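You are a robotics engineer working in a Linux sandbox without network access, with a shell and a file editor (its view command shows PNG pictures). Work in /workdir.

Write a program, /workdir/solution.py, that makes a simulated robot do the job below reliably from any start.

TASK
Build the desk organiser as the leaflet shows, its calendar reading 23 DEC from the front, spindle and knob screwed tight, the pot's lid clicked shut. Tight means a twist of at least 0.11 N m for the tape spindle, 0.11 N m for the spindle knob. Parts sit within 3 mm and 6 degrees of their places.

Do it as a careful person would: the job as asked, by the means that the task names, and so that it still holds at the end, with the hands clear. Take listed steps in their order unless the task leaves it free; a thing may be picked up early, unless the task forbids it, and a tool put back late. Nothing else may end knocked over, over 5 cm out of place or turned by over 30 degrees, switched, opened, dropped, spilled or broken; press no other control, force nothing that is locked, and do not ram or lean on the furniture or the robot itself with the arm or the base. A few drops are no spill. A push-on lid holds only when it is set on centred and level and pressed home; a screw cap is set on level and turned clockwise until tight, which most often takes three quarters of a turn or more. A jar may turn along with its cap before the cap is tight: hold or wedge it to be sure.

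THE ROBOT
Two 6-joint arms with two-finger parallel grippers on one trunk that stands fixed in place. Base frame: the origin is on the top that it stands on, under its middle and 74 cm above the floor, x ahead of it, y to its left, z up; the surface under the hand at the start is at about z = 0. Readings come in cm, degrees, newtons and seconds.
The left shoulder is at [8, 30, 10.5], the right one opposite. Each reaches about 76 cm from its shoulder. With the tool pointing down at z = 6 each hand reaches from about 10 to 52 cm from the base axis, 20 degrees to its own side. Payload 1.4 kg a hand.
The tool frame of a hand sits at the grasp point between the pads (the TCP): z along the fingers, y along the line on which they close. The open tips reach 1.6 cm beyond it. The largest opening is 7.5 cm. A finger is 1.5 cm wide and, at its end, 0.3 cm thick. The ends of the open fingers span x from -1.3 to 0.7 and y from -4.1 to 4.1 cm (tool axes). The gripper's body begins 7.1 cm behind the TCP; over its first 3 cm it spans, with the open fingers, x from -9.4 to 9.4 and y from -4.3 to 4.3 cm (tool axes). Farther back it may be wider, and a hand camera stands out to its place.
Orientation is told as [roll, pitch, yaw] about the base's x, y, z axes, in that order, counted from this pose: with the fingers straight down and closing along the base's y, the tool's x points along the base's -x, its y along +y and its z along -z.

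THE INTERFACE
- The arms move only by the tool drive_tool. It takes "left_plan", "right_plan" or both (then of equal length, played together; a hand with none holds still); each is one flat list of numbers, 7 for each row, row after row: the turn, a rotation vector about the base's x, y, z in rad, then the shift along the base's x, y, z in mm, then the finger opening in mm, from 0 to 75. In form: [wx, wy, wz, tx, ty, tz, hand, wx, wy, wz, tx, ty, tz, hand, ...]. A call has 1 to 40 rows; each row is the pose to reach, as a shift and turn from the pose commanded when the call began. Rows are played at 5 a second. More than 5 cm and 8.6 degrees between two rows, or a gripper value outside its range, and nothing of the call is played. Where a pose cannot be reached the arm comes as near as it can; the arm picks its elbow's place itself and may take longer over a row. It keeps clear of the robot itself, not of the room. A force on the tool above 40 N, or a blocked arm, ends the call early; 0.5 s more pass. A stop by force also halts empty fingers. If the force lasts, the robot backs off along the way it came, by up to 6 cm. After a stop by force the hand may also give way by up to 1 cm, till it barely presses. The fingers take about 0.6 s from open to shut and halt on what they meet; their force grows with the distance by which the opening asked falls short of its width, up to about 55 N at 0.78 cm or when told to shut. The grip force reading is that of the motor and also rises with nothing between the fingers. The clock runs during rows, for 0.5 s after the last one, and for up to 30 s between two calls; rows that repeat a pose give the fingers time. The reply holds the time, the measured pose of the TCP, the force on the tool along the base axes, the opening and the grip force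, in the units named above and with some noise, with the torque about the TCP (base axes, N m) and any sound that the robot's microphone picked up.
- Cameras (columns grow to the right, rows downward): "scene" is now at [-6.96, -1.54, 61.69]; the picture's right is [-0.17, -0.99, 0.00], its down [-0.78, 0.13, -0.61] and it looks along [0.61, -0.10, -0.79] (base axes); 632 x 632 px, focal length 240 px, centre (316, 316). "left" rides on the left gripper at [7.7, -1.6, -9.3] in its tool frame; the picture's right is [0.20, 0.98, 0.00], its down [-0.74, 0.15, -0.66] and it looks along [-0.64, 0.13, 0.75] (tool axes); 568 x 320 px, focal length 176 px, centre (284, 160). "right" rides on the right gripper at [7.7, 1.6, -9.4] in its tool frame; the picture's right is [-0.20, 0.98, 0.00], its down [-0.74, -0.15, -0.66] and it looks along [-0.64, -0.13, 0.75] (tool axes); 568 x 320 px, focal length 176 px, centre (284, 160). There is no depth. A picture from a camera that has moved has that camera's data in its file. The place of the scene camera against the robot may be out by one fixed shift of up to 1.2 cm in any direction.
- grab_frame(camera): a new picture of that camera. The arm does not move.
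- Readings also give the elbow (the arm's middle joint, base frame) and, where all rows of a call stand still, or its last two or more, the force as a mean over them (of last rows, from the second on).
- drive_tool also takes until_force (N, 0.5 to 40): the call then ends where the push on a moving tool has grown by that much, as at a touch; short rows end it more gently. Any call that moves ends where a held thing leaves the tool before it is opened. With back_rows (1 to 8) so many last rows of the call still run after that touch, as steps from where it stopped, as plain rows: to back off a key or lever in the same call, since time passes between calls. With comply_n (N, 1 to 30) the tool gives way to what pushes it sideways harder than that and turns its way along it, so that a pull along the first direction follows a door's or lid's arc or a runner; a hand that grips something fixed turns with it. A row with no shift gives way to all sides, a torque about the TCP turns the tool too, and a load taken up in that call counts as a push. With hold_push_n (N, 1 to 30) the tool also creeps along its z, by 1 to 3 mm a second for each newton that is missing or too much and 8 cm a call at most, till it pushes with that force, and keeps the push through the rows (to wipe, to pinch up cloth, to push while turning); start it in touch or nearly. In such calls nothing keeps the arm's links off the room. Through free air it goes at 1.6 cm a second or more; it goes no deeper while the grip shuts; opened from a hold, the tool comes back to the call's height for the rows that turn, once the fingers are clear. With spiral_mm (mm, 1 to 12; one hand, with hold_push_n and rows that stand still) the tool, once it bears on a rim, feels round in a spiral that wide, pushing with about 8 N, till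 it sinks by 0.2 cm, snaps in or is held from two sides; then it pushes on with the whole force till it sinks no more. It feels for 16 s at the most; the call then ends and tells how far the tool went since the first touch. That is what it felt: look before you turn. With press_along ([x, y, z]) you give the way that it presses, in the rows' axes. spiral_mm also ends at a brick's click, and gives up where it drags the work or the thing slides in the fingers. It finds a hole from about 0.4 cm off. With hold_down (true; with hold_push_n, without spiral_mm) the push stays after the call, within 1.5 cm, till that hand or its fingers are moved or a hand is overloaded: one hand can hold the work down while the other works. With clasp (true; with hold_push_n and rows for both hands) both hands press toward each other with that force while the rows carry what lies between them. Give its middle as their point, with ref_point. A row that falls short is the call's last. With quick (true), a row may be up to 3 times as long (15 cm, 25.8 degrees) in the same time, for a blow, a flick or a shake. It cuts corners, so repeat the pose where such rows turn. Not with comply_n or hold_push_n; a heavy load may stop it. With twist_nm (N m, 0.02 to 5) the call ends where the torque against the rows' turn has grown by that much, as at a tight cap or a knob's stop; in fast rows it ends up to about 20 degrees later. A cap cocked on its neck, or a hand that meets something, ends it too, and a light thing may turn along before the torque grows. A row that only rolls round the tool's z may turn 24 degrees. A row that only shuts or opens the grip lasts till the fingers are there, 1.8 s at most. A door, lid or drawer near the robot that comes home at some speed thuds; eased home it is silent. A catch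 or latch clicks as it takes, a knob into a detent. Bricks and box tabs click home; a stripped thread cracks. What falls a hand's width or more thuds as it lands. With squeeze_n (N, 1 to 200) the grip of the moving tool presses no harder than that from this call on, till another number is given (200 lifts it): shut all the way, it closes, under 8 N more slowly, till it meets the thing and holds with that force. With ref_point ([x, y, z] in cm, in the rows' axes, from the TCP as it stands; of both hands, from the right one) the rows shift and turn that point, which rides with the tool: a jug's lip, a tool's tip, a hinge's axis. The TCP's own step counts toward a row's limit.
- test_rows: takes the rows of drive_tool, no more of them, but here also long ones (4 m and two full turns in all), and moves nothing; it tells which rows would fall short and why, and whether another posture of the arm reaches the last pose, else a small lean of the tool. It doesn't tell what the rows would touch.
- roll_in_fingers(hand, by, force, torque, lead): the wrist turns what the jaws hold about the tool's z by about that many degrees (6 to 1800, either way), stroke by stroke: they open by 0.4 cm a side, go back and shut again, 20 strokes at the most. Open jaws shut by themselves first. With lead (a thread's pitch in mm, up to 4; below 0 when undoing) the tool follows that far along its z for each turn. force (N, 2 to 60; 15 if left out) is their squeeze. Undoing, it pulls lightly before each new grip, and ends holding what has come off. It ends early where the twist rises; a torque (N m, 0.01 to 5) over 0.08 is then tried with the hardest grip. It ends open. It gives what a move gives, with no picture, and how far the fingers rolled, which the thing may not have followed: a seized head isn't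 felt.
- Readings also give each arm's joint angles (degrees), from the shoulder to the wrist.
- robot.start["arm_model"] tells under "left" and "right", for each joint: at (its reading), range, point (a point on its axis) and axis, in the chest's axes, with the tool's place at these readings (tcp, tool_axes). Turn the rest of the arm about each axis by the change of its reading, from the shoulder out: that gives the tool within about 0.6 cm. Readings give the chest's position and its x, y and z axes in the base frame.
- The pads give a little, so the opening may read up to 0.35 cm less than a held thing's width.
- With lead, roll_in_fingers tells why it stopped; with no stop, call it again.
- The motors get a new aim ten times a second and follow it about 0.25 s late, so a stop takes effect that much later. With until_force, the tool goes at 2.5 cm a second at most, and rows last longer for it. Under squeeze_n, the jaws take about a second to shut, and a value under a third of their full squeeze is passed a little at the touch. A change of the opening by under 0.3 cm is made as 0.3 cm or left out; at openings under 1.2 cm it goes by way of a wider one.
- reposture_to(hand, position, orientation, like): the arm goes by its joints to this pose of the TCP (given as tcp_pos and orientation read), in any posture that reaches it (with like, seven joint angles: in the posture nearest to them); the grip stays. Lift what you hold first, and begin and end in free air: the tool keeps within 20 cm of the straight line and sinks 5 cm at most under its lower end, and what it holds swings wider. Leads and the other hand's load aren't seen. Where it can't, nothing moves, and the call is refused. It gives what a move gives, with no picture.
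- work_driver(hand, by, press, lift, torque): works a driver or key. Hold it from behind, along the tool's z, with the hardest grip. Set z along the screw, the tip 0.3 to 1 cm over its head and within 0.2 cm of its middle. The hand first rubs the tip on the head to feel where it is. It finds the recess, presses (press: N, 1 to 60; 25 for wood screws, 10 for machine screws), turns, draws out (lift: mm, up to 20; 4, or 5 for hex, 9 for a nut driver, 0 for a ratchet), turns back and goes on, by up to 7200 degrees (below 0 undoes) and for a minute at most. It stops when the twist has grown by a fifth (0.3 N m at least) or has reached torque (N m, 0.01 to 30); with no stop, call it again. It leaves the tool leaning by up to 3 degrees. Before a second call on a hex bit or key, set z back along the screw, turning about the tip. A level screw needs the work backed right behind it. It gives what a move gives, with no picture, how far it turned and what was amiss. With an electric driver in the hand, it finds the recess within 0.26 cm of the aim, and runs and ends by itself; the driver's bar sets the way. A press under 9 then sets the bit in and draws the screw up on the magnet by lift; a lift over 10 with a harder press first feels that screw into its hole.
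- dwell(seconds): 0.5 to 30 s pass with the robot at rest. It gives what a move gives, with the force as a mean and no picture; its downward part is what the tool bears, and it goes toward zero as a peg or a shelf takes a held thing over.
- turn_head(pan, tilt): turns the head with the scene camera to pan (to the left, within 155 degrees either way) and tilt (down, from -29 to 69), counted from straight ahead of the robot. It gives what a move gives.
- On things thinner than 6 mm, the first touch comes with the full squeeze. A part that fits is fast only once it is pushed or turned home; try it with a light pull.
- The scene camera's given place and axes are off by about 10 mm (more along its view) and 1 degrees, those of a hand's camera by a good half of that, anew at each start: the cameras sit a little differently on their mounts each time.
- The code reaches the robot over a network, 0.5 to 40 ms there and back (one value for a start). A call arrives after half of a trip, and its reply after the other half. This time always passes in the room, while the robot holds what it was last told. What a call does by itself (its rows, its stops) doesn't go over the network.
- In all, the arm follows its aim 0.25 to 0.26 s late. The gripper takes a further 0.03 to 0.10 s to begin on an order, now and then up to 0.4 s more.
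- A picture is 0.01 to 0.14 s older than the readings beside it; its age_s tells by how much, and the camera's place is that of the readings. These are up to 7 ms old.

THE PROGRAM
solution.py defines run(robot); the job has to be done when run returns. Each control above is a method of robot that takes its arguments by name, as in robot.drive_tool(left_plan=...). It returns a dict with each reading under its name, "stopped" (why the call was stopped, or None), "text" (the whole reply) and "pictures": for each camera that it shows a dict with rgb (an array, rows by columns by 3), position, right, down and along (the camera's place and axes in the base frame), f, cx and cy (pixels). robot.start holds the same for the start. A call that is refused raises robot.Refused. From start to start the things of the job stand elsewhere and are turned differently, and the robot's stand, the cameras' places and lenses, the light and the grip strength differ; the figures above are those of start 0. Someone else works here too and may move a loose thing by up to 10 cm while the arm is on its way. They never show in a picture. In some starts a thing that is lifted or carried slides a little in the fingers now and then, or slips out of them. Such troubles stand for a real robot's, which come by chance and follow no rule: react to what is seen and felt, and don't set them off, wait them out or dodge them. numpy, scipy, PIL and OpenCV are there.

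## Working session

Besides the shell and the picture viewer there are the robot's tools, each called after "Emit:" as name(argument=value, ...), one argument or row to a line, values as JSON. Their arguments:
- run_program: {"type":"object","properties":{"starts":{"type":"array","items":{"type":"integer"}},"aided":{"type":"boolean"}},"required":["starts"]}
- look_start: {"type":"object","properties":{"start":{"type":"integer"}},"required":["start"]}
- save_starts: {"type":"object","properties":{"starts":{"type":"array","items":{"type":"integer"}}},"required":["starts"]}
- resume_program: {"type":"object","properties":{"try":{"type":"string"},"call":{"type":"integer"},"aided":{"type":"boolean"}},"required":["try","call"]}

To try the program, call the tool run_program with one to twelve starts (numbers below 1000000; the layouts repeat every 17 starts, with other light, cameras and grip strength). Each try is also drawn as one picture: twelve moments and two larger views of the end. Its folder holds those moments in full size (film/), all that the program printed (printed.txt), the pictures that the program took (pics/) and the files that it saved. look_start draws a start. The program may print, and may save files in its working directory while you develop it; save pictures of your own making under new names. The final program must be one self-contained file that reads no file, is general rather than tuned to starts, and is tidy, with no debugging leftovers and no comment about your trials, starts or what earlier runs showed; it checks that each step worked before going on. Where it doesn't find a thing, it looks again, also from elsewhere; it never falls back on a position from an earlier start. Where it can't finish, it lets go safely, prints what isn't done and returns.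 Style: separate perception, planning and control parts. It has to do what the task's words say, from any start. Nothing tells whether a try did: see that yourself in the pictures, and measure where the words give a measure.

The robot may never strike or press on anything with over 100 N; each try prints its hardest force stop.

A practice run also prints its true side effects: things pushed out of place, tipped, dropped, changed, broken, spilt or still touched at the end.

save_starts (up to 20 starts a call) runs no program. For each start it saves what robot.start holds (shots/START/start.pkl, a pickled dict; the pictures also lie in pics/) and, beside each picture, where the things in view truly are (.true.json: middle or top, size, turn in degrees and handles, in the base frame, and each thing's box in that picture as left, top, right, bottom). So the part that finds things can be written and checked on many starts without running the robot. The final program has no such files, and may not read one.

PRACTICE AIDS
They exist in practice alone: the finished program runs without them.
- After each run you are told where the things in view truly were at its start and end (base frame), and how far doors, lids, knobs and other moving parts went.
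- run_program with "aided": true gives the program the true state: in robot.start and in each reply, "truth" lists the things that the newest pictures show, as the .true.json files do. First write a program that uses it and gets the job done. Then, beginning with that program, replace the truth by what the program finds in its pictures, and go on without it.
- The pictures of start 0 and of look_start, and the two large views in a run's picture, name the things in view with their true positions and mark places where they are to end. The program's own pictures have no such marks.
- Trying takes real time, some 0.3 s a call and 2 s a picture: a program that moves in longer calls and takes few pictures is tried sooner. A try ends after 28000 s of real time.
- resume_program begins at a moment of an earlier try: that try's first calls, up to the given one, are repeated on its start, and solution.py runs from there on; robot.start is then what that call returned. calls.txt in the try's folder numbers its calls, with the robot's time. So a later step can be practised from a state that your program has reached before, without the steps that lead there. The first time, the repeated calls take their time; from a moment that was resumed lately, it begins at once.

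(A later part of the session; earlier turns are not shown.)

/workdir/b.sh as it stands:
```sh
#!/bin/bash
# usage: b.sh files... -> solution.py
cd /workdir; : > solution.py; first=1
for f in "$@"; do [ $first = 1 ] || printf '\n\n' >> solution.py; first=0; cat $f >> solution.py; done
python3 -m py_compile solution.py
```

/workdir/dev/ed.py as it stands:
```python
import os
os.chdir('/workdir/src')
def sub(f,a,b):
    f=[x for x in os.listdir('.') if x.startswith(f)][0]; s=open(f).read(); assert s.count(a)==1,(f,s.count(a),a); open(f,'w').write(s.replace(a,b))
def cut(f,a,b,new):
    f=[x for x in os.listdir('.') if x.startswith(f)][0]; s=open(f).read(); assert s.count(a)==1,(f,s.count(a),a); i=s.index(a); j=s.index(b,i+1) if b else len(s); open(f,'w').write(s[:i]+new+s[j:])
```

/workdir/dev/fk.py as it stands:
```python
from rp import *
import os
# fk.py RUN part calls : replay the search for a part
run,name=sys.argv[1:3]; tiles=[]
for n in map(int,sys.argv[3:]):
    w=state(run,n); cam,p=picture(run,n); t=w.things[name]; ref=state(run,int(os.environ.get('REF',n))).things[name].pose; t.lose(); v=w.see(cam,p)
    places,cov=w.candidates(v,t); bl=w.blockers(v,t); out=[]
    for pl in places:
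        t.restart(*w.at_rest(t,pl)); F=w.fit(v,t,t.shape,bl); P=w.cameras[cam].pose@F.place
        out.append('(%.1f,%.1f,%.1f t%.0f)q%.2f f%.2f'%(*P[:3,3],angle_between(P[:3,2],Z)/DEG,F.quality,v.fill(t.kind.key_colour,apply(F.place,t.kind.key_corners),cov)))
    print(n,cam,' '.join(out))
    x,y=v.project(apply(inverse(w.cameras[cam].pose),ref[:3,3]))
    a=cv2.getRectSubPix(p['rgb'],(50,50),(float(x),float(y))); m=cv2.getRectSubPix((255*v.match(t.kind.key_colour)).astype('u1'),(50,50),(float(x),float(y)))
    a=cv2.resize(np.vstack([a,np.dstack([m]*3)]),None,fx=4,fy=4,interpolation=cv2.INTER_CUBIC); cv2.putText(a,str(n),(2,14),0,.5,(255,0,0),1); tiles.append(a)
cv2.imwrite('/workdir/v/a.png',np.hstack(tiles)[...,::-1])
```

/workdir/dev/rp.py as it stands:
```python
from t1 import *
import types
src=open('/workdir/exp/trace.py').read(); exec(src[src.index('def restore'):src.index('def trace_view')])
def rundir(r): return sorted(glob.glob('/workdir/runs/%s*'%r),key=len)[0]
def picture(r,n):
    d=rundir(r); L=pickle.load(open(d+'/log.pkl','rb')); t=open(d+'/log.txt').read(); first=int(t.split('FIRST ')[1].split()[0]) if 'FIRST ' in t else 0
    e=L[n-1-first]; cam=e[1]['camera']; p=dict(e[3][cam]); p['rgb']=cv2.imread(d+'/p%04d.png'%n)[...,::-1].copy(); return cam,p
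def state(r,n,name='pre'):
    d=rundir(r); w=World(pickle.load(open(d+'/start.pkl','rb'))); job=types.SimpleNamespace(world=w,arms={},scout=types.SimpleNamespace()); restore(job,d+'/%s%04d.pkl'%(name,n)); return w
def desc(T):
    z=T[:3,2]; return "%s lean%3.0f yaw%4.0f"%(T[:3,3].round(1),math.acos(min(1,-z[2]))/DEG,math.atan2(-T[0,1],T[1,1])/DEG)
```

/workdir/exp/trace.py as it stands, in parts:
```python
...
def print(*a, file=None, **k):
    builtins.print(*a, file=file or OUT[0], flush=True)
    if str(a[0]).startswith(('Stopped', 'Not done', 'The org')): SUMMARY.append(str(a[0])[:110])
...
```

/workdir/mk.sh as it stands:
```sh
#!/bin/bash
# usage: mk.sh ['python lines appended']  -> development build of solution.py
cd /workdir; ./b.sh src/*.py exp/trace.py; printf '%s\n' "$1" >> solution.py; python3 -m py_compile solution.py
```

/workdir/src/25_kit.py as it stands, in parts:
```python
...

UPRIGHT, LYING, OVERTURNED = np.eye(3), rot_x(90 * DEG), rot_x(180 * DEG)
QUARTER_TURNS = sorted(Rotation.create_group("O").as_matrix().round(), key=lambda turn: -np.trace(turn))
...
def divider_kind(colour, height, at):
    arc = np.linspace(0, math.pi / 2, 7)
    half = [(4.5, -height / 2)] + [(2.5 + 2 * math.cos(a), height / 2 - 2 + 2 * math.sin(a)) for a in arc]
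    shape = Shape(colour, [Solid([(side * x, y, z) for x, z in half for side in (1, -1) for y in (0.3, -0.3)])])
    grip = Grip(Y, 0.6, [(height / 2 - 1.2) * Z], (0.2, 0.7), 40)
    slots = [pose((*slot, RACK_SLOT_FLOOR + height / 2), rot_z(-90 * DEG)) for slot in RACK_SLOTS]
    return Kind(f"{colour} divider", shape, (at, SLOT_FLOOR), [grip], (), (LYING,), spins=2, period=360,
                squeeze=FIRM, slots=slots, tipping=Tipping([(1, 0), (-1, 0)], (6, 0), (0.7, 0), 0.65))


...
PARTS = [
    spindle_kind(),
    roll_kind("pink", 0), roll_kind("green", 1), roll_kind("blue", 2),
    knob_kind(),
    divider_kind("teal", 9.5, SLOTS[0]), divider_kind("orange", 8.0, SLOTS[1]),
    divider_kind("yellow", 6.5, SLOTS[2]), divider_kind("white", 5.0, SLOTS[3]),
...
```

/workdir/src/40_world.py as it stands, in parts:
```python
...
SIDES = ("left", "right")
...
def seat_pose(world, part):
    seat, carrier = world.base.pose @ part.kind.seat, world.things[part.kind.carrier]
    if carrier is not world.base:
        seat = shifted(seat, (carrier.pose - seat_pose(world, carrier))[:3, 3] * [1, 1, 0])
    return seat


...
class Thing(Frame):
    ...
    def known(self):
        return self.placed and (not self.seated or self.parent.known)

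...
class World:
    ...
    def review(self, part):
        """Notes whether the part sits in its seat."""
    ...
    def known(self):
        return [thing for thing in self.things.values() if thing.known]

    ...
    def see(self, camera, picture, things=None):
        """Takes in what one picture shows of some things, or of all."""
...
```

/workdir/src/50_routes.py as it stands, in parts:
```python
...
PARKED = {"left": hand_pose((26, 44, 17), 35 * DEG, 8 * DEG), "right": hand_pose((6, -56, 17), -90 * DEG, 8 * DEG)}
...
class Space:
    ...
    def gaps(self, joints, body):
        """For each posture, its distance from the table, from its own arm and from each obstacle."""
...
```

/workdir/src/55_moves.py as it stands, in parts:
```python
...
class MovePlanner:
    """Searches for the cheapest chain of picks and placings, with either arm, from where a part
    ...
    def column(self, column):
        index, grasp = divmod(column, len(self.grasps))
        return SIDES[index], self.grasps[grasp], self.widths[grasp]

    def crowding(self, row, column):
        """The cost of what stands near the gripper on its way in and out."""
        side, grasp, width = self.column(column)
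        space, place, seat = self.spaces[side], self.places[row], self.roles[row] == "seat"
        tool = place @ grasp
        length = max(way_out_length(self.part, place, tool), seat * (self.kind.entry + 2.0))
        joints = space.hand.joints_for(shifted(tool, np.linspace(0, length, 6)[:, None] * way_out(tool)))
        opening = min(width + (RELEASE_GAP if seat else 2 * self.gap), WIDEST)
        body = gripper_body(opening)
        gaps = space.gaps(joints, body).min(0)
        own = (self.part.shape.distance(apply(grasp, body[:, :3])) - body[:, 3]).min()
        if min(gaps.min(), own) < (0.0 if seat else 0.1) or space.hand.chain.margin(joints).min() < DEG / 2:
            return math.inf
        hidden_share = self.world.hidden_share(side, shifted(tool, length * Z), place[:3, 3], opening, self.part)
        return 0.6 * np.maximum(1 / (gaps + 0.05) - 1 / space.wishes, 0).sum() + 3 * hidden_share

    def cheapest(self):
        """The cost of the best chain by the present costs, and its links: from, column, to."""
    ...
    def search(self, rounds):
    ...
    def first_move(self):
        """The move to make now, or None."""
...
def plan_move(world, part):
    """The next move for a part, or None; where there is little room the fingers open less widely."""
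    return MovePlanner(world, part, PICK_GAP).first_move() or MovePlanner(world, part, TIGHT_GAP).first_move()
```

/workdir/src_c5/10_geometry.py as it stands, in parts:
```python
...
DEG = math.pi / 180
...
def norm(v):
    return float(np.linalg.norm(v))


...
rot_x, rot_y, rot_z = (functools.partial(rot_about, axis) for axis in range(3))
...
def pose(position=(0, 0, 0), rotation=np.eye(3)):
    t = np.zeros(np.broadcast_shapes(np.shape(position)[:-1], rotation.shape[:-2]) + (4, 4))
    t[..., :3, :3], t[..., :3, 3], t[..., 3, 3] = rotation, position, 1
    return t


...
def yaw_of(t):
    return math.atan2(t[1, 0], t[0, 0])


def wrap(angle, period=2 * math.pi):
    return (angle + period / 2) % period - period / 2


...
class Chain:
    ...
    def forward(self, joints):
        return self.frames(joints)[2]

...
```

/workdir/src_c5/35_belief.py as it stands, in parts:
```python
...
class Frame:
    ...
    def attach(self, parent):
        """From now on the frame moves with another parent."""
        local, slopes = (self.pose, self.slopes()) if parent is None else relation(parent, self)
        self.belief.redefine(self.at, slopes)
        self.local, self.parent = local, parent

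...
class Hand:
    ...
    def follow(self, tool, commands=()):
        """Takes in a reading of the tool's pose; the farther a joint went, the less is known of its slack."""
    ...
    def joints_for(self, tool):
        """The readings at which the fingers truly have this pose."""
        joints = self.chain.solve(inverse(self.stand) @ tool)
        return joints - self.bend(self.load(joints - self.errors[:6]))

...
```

```bash
cd /workdir/dev; export OMP_NUM_THREADS=1; cat > bs2.py <<'E'
from rp import *
# the whole first search in each run's first scene picture, compared with the run's own later estimate
for d in sorted(glob.glob('/workdir/runs/01[3-6]_start*')):
    run=d.split('/')[-1]
    try: w=state(run,7); cam,p=picture(run,7)
    except Exception as e: continue
    if cam!='scene': continue
    t0=time.time(); v=w.see(cam,p); w.search(v); w.search(v); dt=time.time()-t0
    S=sorted(glob.glob(d+'/snap*.pkl'))
    if not S: continue
    r=state(run,int(S[0][-8:-4]),'snap'); out=[]
    for n,t in w.things.items():
        if not t.known: out.append(n+':missing')
        elif r.things[n].known:
            e=norm((t.pose-r.things[n].pose)[:3,3])
            if e>2.5 and n!='leaflet': out.append('%s:%.0f'%(n,e))
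    print(run,'%.0fs'%dt,'base yaw diff %.0f'%(wrap(yaw_of(w.base.pose)-yaw_of(r.base.pose))/DEG),out,flush=True)
E
python3 bs2.py
```

```text
013_start0 4s base yaw diff -1 ['base:3', 'tray:3', 'spindle:missing', 'pink roll:missing', 'green roll:missing', 'blue roll:missing', 'knob:missing', 'pot:3', 'lid:3', 'teal cup:3', 'orange cup:3', 'yellow cup:3']
013_start1 4s base yaw diff -0 ['spindle:missing', 'orange cup:missing']
013_start10 5s base yaw diff -0 ['spindle:missing', 'blue roll:missing']
013_start6 4s base yaw diff 1 ['spindle:missing', 'pink roll:missing', 'green roll:missing', 'blue roll:missing', 'knob:missing', 'teal cup:missing']
013_start8 5s base yaw diff 0 ['spindle:missing', 'pink roll:missing', 'green roll:missing', 'blue roll:missing', 'knob:missing']
013_start9 5s base yaw diff 2 ['spindle:missing', 'pink roll:3', 'green roll:missing', 'blue roll:missing', 'knob:3', 'teal cube:3', 'teal cup:3', 'orange cup:missing']
014_start17 4s base yaw diff 0 ['spindle:missing', 'pink roll:missing', 'green roll:missing', 'blue roll:missing', 'knob:missing', 'teal divider:missing']
014_start18 5s base yaw diff -1 ['spindle:missing', 'knob:missing', 'orange cup:missing']
014_start20 4s base yaw diff 0 ['spindle:missing', 'pink roll:missing', 'knob:missing', 'orange cup:missing']
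014_start21 4s base yaw diff 0 ['spindle:9', 'pink roll:missing', 'green roll:missing', 'blue roll:missing', 'teal cup:missing']
014_start22 5s base yaw diff 0 ['spindle:missing', 'pink roll:missing', 'green roll:missing', 'knob:missing', 'teal cup:missing']
014_start26 4s base yaw diff 2 ['tray:3', 'spindle:missing', 'pink roll:3', 'green roll:missing', 'blue roll:missing', 'knob:3', 'pot:3', 'lid:3', 'teal cup:4', 'orange cup:missing', 'yellow cup:3']
016_start19 5s base yaw diff 0 ['spindle:missing', 'pink roll:missing', 'orange cup:missing']
016_start23 5s base yaw diff 2 ['tray:3', 'spindle:missing', 'pink roll:3', 'green roll:3', 'blue roll:missing', 'knob:3', 'lid:3', 'teal cup:missing', 'orange cup:3', 'yellow cup:3']
016_start24 5s base yaw diff 3 ['pink roll:missing', 'green roll:missing', 'blue roll:missing', 'knob:26']
016_start25 4s base yaw diff 0 ['spindle:missing', 'pink roll:missing', 'green roll:missing', 'blue roll:missing', 'knob:missing']
016_start27 5s base yaw diff 179 ['tray:5', 'spindle:missing', 'pink roll:5', 'green roll:5', 'blue roll:missing', 'knob:missing', 'teal divider:5', 'yellow divider:5', 'orange cube:5', 'month bar:5', 'pot:5', 'lid:5', 'teal cup:5', 'orange cup:5', 'yellow cup:5']
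016_start28 4s base yaw diff 0 ['spindle:missing', 'pink roll:missing', 'green roll:missing']
016_start29 4s base yaw diff 0 ['spindle:missing', 'pink roll:missing', 'teal divider:missing']
016_start30 4s base yaw diff -0 ['spindle:missing', 'pink roll:missing', 'knob:missing']
016_start31 4s base yaw diff 0 ['spindle:missing', 'pink roll:missing', 'blue roll:missing', 'knob:missing']
016_start32 5s base yaw diff 1 ['base:3', 'tray:4', 'spindle:missing', 'pink roll:3', 'green roll:3', 'blue roll:3', 'knob:4', 'pot:3', 'lid:3', 'teal cup:3', 'orange cup:4', 'yellow cup:missing']
016_start33 4s base yaw diff 1 ['spindle:missing', 'teal cube:3', 'pot:3', 'orange cup:missing']
016_start35 4s base yaw diff -1 ['spindle:missing', 'green roll:missing', 'orange cup:missing']
```

```bash
cd /workdir/dev; export OMP_NUM_THREADS=1; python3 - <<'E'
from ed import *
sub('55','''< (0.0 if seat else 0.1) or''','''< (-0.1 if seat else 0.1) or''')
sub('55','''1 / (gaps + 0.05) -''','''1 / (gaps.clip(0) + 0.05) -''')
E
python3 vs.py "teal cup" 016_start35 014_start18 014_start20; cp ../v/a.png ../v/b.png; grep "look" ../runs/016_start31/log.txt | head -24 | cut -c1-110; REF=258 python3 fk.py 016_start31 knob 13 15 17 19 21 2>&1 | tail -8
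```

```text
  look 7 scene spindle:missing, pink roll:missing, green roll?, blue roll:missing, knob:missing, teal divider?
  look 9 right green roll?, blue roll:missing, knob:missing, teal divider?, orange divider?, yellow divider?, 
  look 11 right knob:missing, teal divider?, orange divider?, yellow divider?, white divider?, teal cube?:ille
  look 13 right knob:missing, teal divider?, orange divider?, yellow divider?, white divider?, teal cube?:ille
  look 15 right knob:missing, teal divider?, orange divider?, yellow divider?, white divider?, teal cube?:ille
  look 17 right knob:missing, teal divider?, orange divider?, yellow divider?, white divider?, teal cube?:ille
  look 19 scene knob:missing, teal divider?, orange divider?, yellow divider?, white divider?, teal cube?:ille
  look 21 right knob:missing, teal divider?, yellow divider?, white divider?, teal cube?:illegible, orange cub
  look 23 right knob?, teal divider?, yellow divider?, white divider?, teal cube?:illegible, orange cube?:ille
  look 25 right knob?, teal divider?, yellow divider?, white divider?, teal cube?:illegible, orange cube?:ille
  look 27 scene knob:missing, teal divider?, yellow divider?, white divider?, teal cube?:illegible, orange cub
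  look 29 right knob:missing, teal divider?, yellow divider?, white divider?, teal cube?:illegible, orange cub
  look 31 right knob?, teal divider?, yellow divider?, white divider?, teal cube?:illegible, orange cube?:ille
  look 33 right knob?, teal divider?, yellow divider?, white divider?, teal cube?:illegible, orange cube?:ille
  look 35 scene knob:missing, teal divider?, yellow divider?, white divider?, teal cube?:illegible, orange cub
  look 37 right knob:missing, teal divider?, yellow divider?, white divider?, teal cube?:illegible, orange cub
  look 39 right knob:missing, teal divider?, yellow divider?, white divider?, teal cube?:illegible, orange cub
  look 41 right knob:missing, teal divider?, yellow divider?, white divider?, teal cube?:illegible, orange cub
  look 43 scene knob:missing, teal divider?, yellow divider?, white divider?, teal cube?:illegible, orange cub
  look 45 right knob:missing, teal divider?, yellow divider?, white divider?, teal cube?:illegible, orange cub
  look 47 right knob:missing, teal divider?, yellow divider?, white divider?, teal cube?:illegible, orange cub
  look 49 right knob?, teal divider?, yellow divider?, white divider?, teal cube?:illegible, orange cube?, mon
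  look 51 scene knob:missing, teal divider?, yellow divider?, white divider?, teal cube?:illegible, orange cub
  look 53 right knob:missing, teal divider?, yellow divider?, white divider?, teal cube?:illegible, orange cub
13 right (27.8,-63.8,0.7 t10)q0.50 f0.63 (28.7,-62.1,1.6 t4)q0.56 f0.49
15 right (29.2,-64.6,0.5 t1)q0.59 f0.52 (28.0,-62.5,1.6 t1)q0.50 f0.46
17 right (28.6,-64.1,0.7 t8)q0.38 f0.73 (28.2,-62.0,1.7 t17)q0.46 f0.50
19 scene (22.8,17.8,3.2 t4)q0.56 f0.25
21 right 
```

View /workdir/v/b.png

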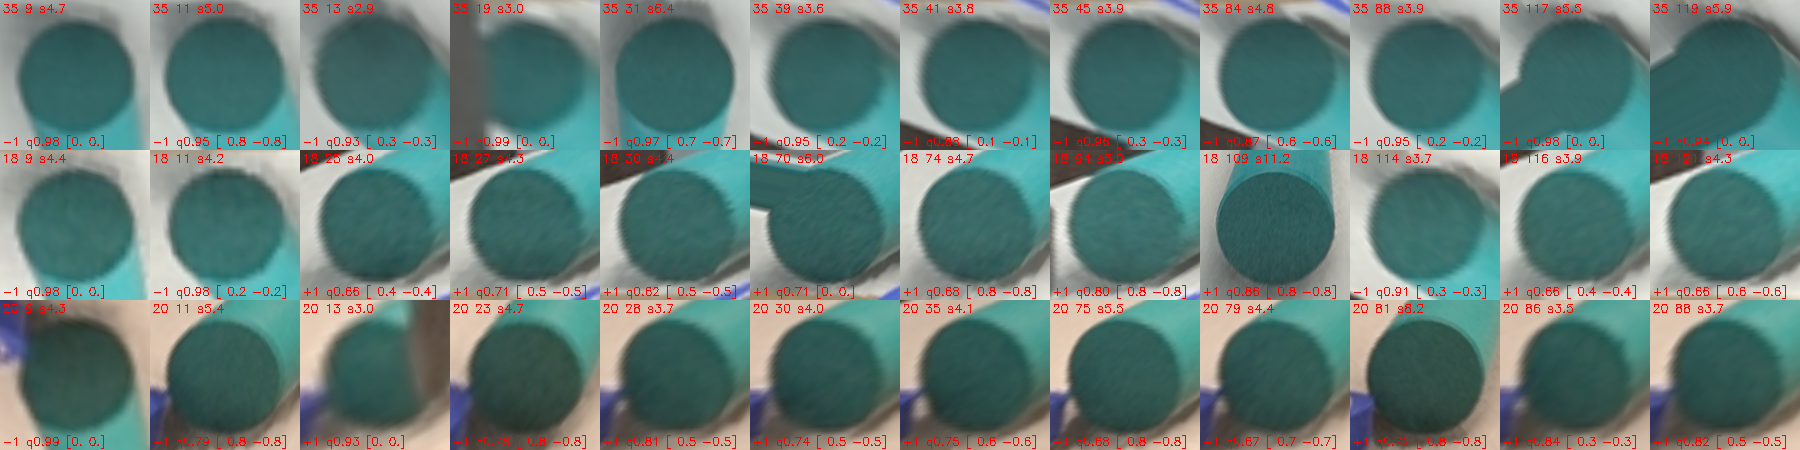

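```bash
cd /workdir/dev; export OMP_NUM_THREADS=1; sed -i 's/    for pl in places:/    for pl in places+[o for q in places for o in w.variants(t,q)]:/' fk.py; REF=258 python3 fk.py 016_start31 knob 9 11 13 15 17 23 29 37 39 41 45 2>&1 | tail -12; python3 - <<'E'
from rp import *
import p3
# the lying cup the right way round
for run in ('016_start35','014_start18','014_start20'):
    n=int(sorted(glob.glob(rundir(run)+'/snap*.pkl'))[0][-8:-4]); w=state(run,n,'snap')
    for s in SIDES: w.hands[s].follow(w.hands[s].chain.forward(w.hands[s].joints_for(PARKED[s])))
    for k in PARTS[:-3]:
        t=w.things[k.name]; t.attach(None); t.local=seat_pose(w,t); t.placed=t.sure=True; w.review(t); t.fastened=True
    t=w.things['teal cup']; t.sure=True
    if t.pose[:2,2]@t.pose[:2,3]<0: t.local=t.local@pose(rotation=OVERTURNED)
    print(run,t.pose[:3,3].round(1),t.pose[:3,2].round(2))
    for i in range(3):
        t0=time.time(); m=plan_move(w,t)
        if m is None: print('none'); break
        dest=m.spot if m.spot is not None else seat_pose(w,t)@m.spin
        print('  ',m.side,desc(t.pose@m.grasp),desc(dest@m.grasp),m.spot is None,dest[:3,2].round(2),round(time.time()-t0,1)); t.local=dest
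        if m.spot is None: break
E
```

```text
9 right (28.9,-63.5,0.8 t16)q0.65 f0.82 (28.5,-63.1,1.3 t26)q0.92 f0.83
11 right (29.1,-64.0,0.8 t10)q0.56 f0.72 (28.0,-62.7,1.9 t3)q0.61 f0.64 (28.7,-63.6,1.0 t24)q0.78 f0.81 (28.0,-62.8,1.8 t26)q0.83 f0.79
13 right (27.8,-63.8,0.7 t10)q0.50 f0.63 (28.7,-62.1,1.6 t4)q0.56 f0.49 (28.1,-63.4,1.1 t23)q0.75 f0.73 (28.4,-62.7,1.7 t25)q0.83 f0.70
15 right (29.2,-64.6,0.5 t1)q0.59 f0.52 (28.0,-62.5,1.6 t1)q0.50 f0.46 (28.2,-62.8,1.6 t23)q0.68 f0.59
17 right (28.6,-64.1,0.7 t8)q0.38 f0.73 (28.2,-62.0,1.7 t17)q0.46 f0.50 (28.4,-63.3,1.3 t26)q0.88 f0.83 (28.2,-62.8,1.7 t26)q0.89 f0.81
23 right (28.2,-64.3,1.0 t4)q0.48 f0.47 (28.5,-61.6,1.6 t4)q0.81 f0.47 (28.2,-63.9,1.2 t20)q0.72 f0.50 (28.5,-62.2,1.9 t27)q0.73 f0.59
29 right (33.4,-40.2,1.6 t3)q0.35 f0.26
37 right (28.8,-64.8,1.0 t8)q0.48 f0.48 (28.3,-62.7,1.9 t4)q0.53 f0.49 (9.3,-72.7,0.8 t0)q0.55 f0.37 (28.3,-62.7,1.7 t28)q0.67 f0.70
39 right (32.1,-53.4,1.6 t0)q0.31 f0.40 (32.5,-52.1,1.5 t0)q0.42 f0.36 (31.8,-56.1,1.6 t0)q0.27 f0.26 (37.7,-54.8,1.5 t0)q0.31 f0.28
41 right (28.3,-63.6,0.6 t3)q0.67 f0.57 (28.4,-61.9,1.6 t9)q0.43 f0.38 (28.3,-63.6,1.1 t25)q0.86 f0.69 (28.4,-62.7,1.8 t26)q0.95 f0.66
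45 right (28.9,-63.8,0.8 t13)q0.52 f0.77 (28.0,-62.5,1.8 t12)q0.61 f0.70 (28.7,-63.5,1.1 t26)q0.88 f0.86 (28.2,-62.9,1.7 t26)q0.81 f0.83
016_start35 [ 51.8 -56.7   2.4] [ 1.   -0.05  0.01]
none
014_start18 [ 51.1 -58.7   2.4] [ 1.   -0.06  0.  ]
none
014_start20 [ 49.2 -54.6   2.4] [ 1. -0. -0.]
none
```

```bash
cd /workdir/dev; export OMP_NUM_THREADS=1; cat > d7.py <<'E'
from rp import *
def setup(run):
    n=int(sorted(glob.glob(rundir(run)+'/snap*.pkl'))[0][-8:-4]); w=state(run,n,'snap')
    for s in SIDES: w.hands[s].follow(w.hands[s].chain.forward(w.hands[s].joints_for(PARKED[s])))
    for k in PARTS[:-3]:
        t=w.things[k.name]; t.attach(None); t.local=seat_pose(w,t); t.placed=t.sure=True; w.review(t); t.fastened=True
    for t in w.known(): t.sure=True
    t=w.things['teal cup']
    if t.pose[:2,2]@t.pose[:2,3]<0: t.local=t.local@pose(rotation=OVERTURNED)
    return w,t
if __name__=='__main__':
  for run in sys.argv[1:]:
    w,t=setup(run); print(run,t.pose[:3,3].round(1),t.pose[:3,2].round(2))
    P=MovePlanner(w,t,0.7); t0=time.time(); m=P.first_move(); print(m is not None,time.time()-t0,len(P.exact),len(P.places))
    for role in ('source','seat','spot'):
        e=[P.costs[x] for x in P.exact if P.roles[x[0]]==role]; print(role,'rough finite',np.isfinite(P.costs[P.roles==role]).sum(),'exact',len(e),np.isfinite(e).sum(), np.round(sorted(e)[:3],1))
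    c,ch=P.cheapest(); print(c)
    for a,col,b in ch: s,g,_=P.column(col); print(s,desc(P.places[a]@g),desc(P.places[b]@g),P.places[b][:3,2].round(2),P.costs[a,col].round(1),P.costs[b,col].round(1),(a,col) in P.exact,(b,col) in P.exact)
E
python3 d7.py 016_start35 014_start18 014_start20; grep MOVE ../runs/016_start35/log.txt ../runs/014_start18/log.txt ../runs/014_start20/log.txt | grep "teal cup" | cut -c1-190
```

```text
016_start35 [ 51.8 -56.7   2.4] [ 1.   -0.05  0.01]
False 0.13166427612304688 0 648
source rough finite 112 exact 0 0 []
seat rough finite 2389 exact 0 0 []
spot rough finite 18148 exact 0 0 []
inf
014_start18 [ 51.1 -58.7   2.4] [ 1.   -0.06  0.  ]
False 0.1268327236175537 0 648
source rough finite 112 exact 0 0 []
seat rough finite 2324 exact 0 0 []
spot rough finite 17871 exact 0 0 []
inf
014_start20 [ 49.2 -54.6   2.4] [ 1. -0. -0.]
False 0.11140203475952148 0 552
source rough finite 164 exact 0 0 []
seat rough finite 2419 exact 0 0 []
spot rough finite 17475 exact 0 0 []
inf
../runs/016_start35/log.txt:MOVE call 410 cpu 47 teal cup right [ 48.8 -56.4   2.8] lean45 yaw-3 -> [ 31.7 -16.2   8.6] lean45 yaw-81 seat
../runs/016_start35/log.txt:MOVE call 414 cpu 47 teal cup right [ 48.8 -56.4   2.8] lean45 yaw-3 -> [ 31.7 -16.2   8.6] lean45 yaw-81 seat
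../runs/016_start35/log.txt:MOVE call 424 cpu 48 teal cup right [ 48.8 -56.4   2.8] lean45 yaw-3 -> [ 31.7 -16.2   8.6] lean45 yaw-81 seat
../runs/016_start35/log.txt:MOVE call 428 cpu 49 teal cup right [ 48.8 -56.4   2.9] lean45 yaw-3 -> [ 31.7 -16.2   8.6] lean45 yaw-81 seat
../runs/016_start35/log.txt:MOVE call 436 cpu 49 teal cup right [ 48.8 -56.4   2.9] lean45 yaw-3 -> [ 31.7 -16.2   8.6] lean45 yaw-81 seat
../runs/016_start35/log.txt:MOVE call 466 cpu 51 teal cup right [ 48.8 -56.4   2.9] lean45 yaw-3 -> [ 31.7 -16.2   8.6] lean45 yaw-81 seat
../runs/016_start35/log.txt:MOVE call 470 cpu 52 teal cup right [ 48.8 -56.4   2.9] lean45 yaw-3 -> [ 31.7 -16.2   8.6] lean45 yaw-81 seat
../runs/016_start35/log.txt:MOVE call 476 cpu 52 teal cup right [ 48.8 -56.4   2.9] lean45 yaw-3 -> [ 31.7 -16.2   8.6] lean45 yaw-81 seat
../runs/016_start35/log.txt:MOVE call 484 cpu 53 teal cup right [ 48.8 -56.4   2.9] lean45 yaw-3 -> [ 31.7 -16.2   8.6] lean45 yaw-81 seat
../runs/016_start35/log.txt:MOVE call 488 cpu 53 teal cup right [ 48.8 -56.4   2.9] lean45 yaw-3 -> [ 31.7 -16.2   8.6] lean45 yaw-81 seat
../runs/016_start35/log.txt:MOVE call 526 cpu 56 teal cup right [ 48.8 -56.4   2.9] lean44 yaw-3 -> [ 31.7 -16.2   8.6] lean45 yaw-81 seat
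../runs/016_start35/log.txt:MOVE call 530 cpu 56 teal cup right [ 48.8 -56.4   2.9] lean44 yaw-3 -> [ 31.7 -16.2   8.6] lean45 yaw-81 seat
```

```bash
cd /workdir/dev; export OMP_NUM_THREADS=1; python3 - <<'E'
from ed import *
sub('25','''UPRIGHT, LYING, OVERTURNED = np.eye(3), rot_x(90 * DEG), rot_x(180 * DEG)''','''UPRIGHT, FLAT, LYING, OVERTURNED = np.eye(3), rot_x(90 * DEG), rot_y(90 * DEG), rot_x(180 * DEG)''')
sub('25','''[grip], (), (LYING,), spins=2''','''[grip], (), (FLAT,), spins=2''')
E
python3 d7.py 016_start35 014_start18 014_start20
```

```text
016_start35 [ 51.8 -56.7   2.4] [ 1.   -0.05  0.01]
True 0.4791080951690674 43 648
source rough finite 110 exact 3 1 [1.7 inf inf]
seat rough finite 2382 exact 10 3 [4.5 4.5 6. ]
spot rough finite 34202 exact 30 8 [0.8 0.9 0.9]
21.60682223328998
right [ 48.7 -56.4   3. ] lean 18 yaw  -3 [ 10.  -47.8   3. ] lean 15 yaw  15 [0.97 0.26 0.  ] 1.7 0.9 True True
right [ 15.6 -46.3   2.9] lean 38 yaw  15 [ 32.1 -14.6   8.5] lean 53 yaw -19 [-0.  0.  1.] 2.4 4.5 True True
014_start18 [ 51.1 -58.7   2.4] [ 1.   -0.06  0.  ]
True 0.4078049659729004 35 648
source rough finite 110 exact 3 1 [1.7 inf inf]
seat rough finite 2317 exact 10 3 [4.5 4.5 6. ]
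spot rough finite 33716 exact 22 6 [0.9 0.9 0.9]
21.577857744302577
right [ 47.9 -58.4   2.9] lean 18 yaw  -3 [ 10.  -50.8   3. ] lean 15 yaw  15 [0.97 0.26 0.  ] 1.7 0.9 True True
right [ 15.6 -49.3   2.9] lean 38 yaw  15 [ 31.8 -16.6   8.5] lean 53 yaw -20 [0. 0. 1.] 2.4 4.5 True True
014_start20 [ 49.2 -54.6   2.4] [ 1. -0. -0.]
True 0.3325693607330322 35 552
source rough finite 163 exact 2 1 [0.6 inf]
seat rough finite 2413 exact 9 3 [4.5 4.5 6. ]
spot rough finite 32845 exact 24 4 [0.6 0.7 2.4]
20.13541984596922
right [ 46.1 -54.6   3. ] lean  7 yaw  -0 [ 29.5 -41.3   3.8] lean  8 yaw-120 [-0.5  -0.87  0.  ] 0.6 0.6 True True
right [ 26.7 -46.3   3.7] lean 38 yaw-120 [ 33.8 -15.1   8.5] lean 52 yaw -12 [-0. -0.  1.] 2.4 4.5 True True
```

```bash
cd /workdir; ./mk.sh 'CLOCK=2600; MAXSET=14'; rm -rf src_c6; cp -r src src_c6; df -h /workdir | tail -1; du -sh runs
```

```text
/dev/vda        252G  7.3G   74G   9% /
5.7G	runs
```

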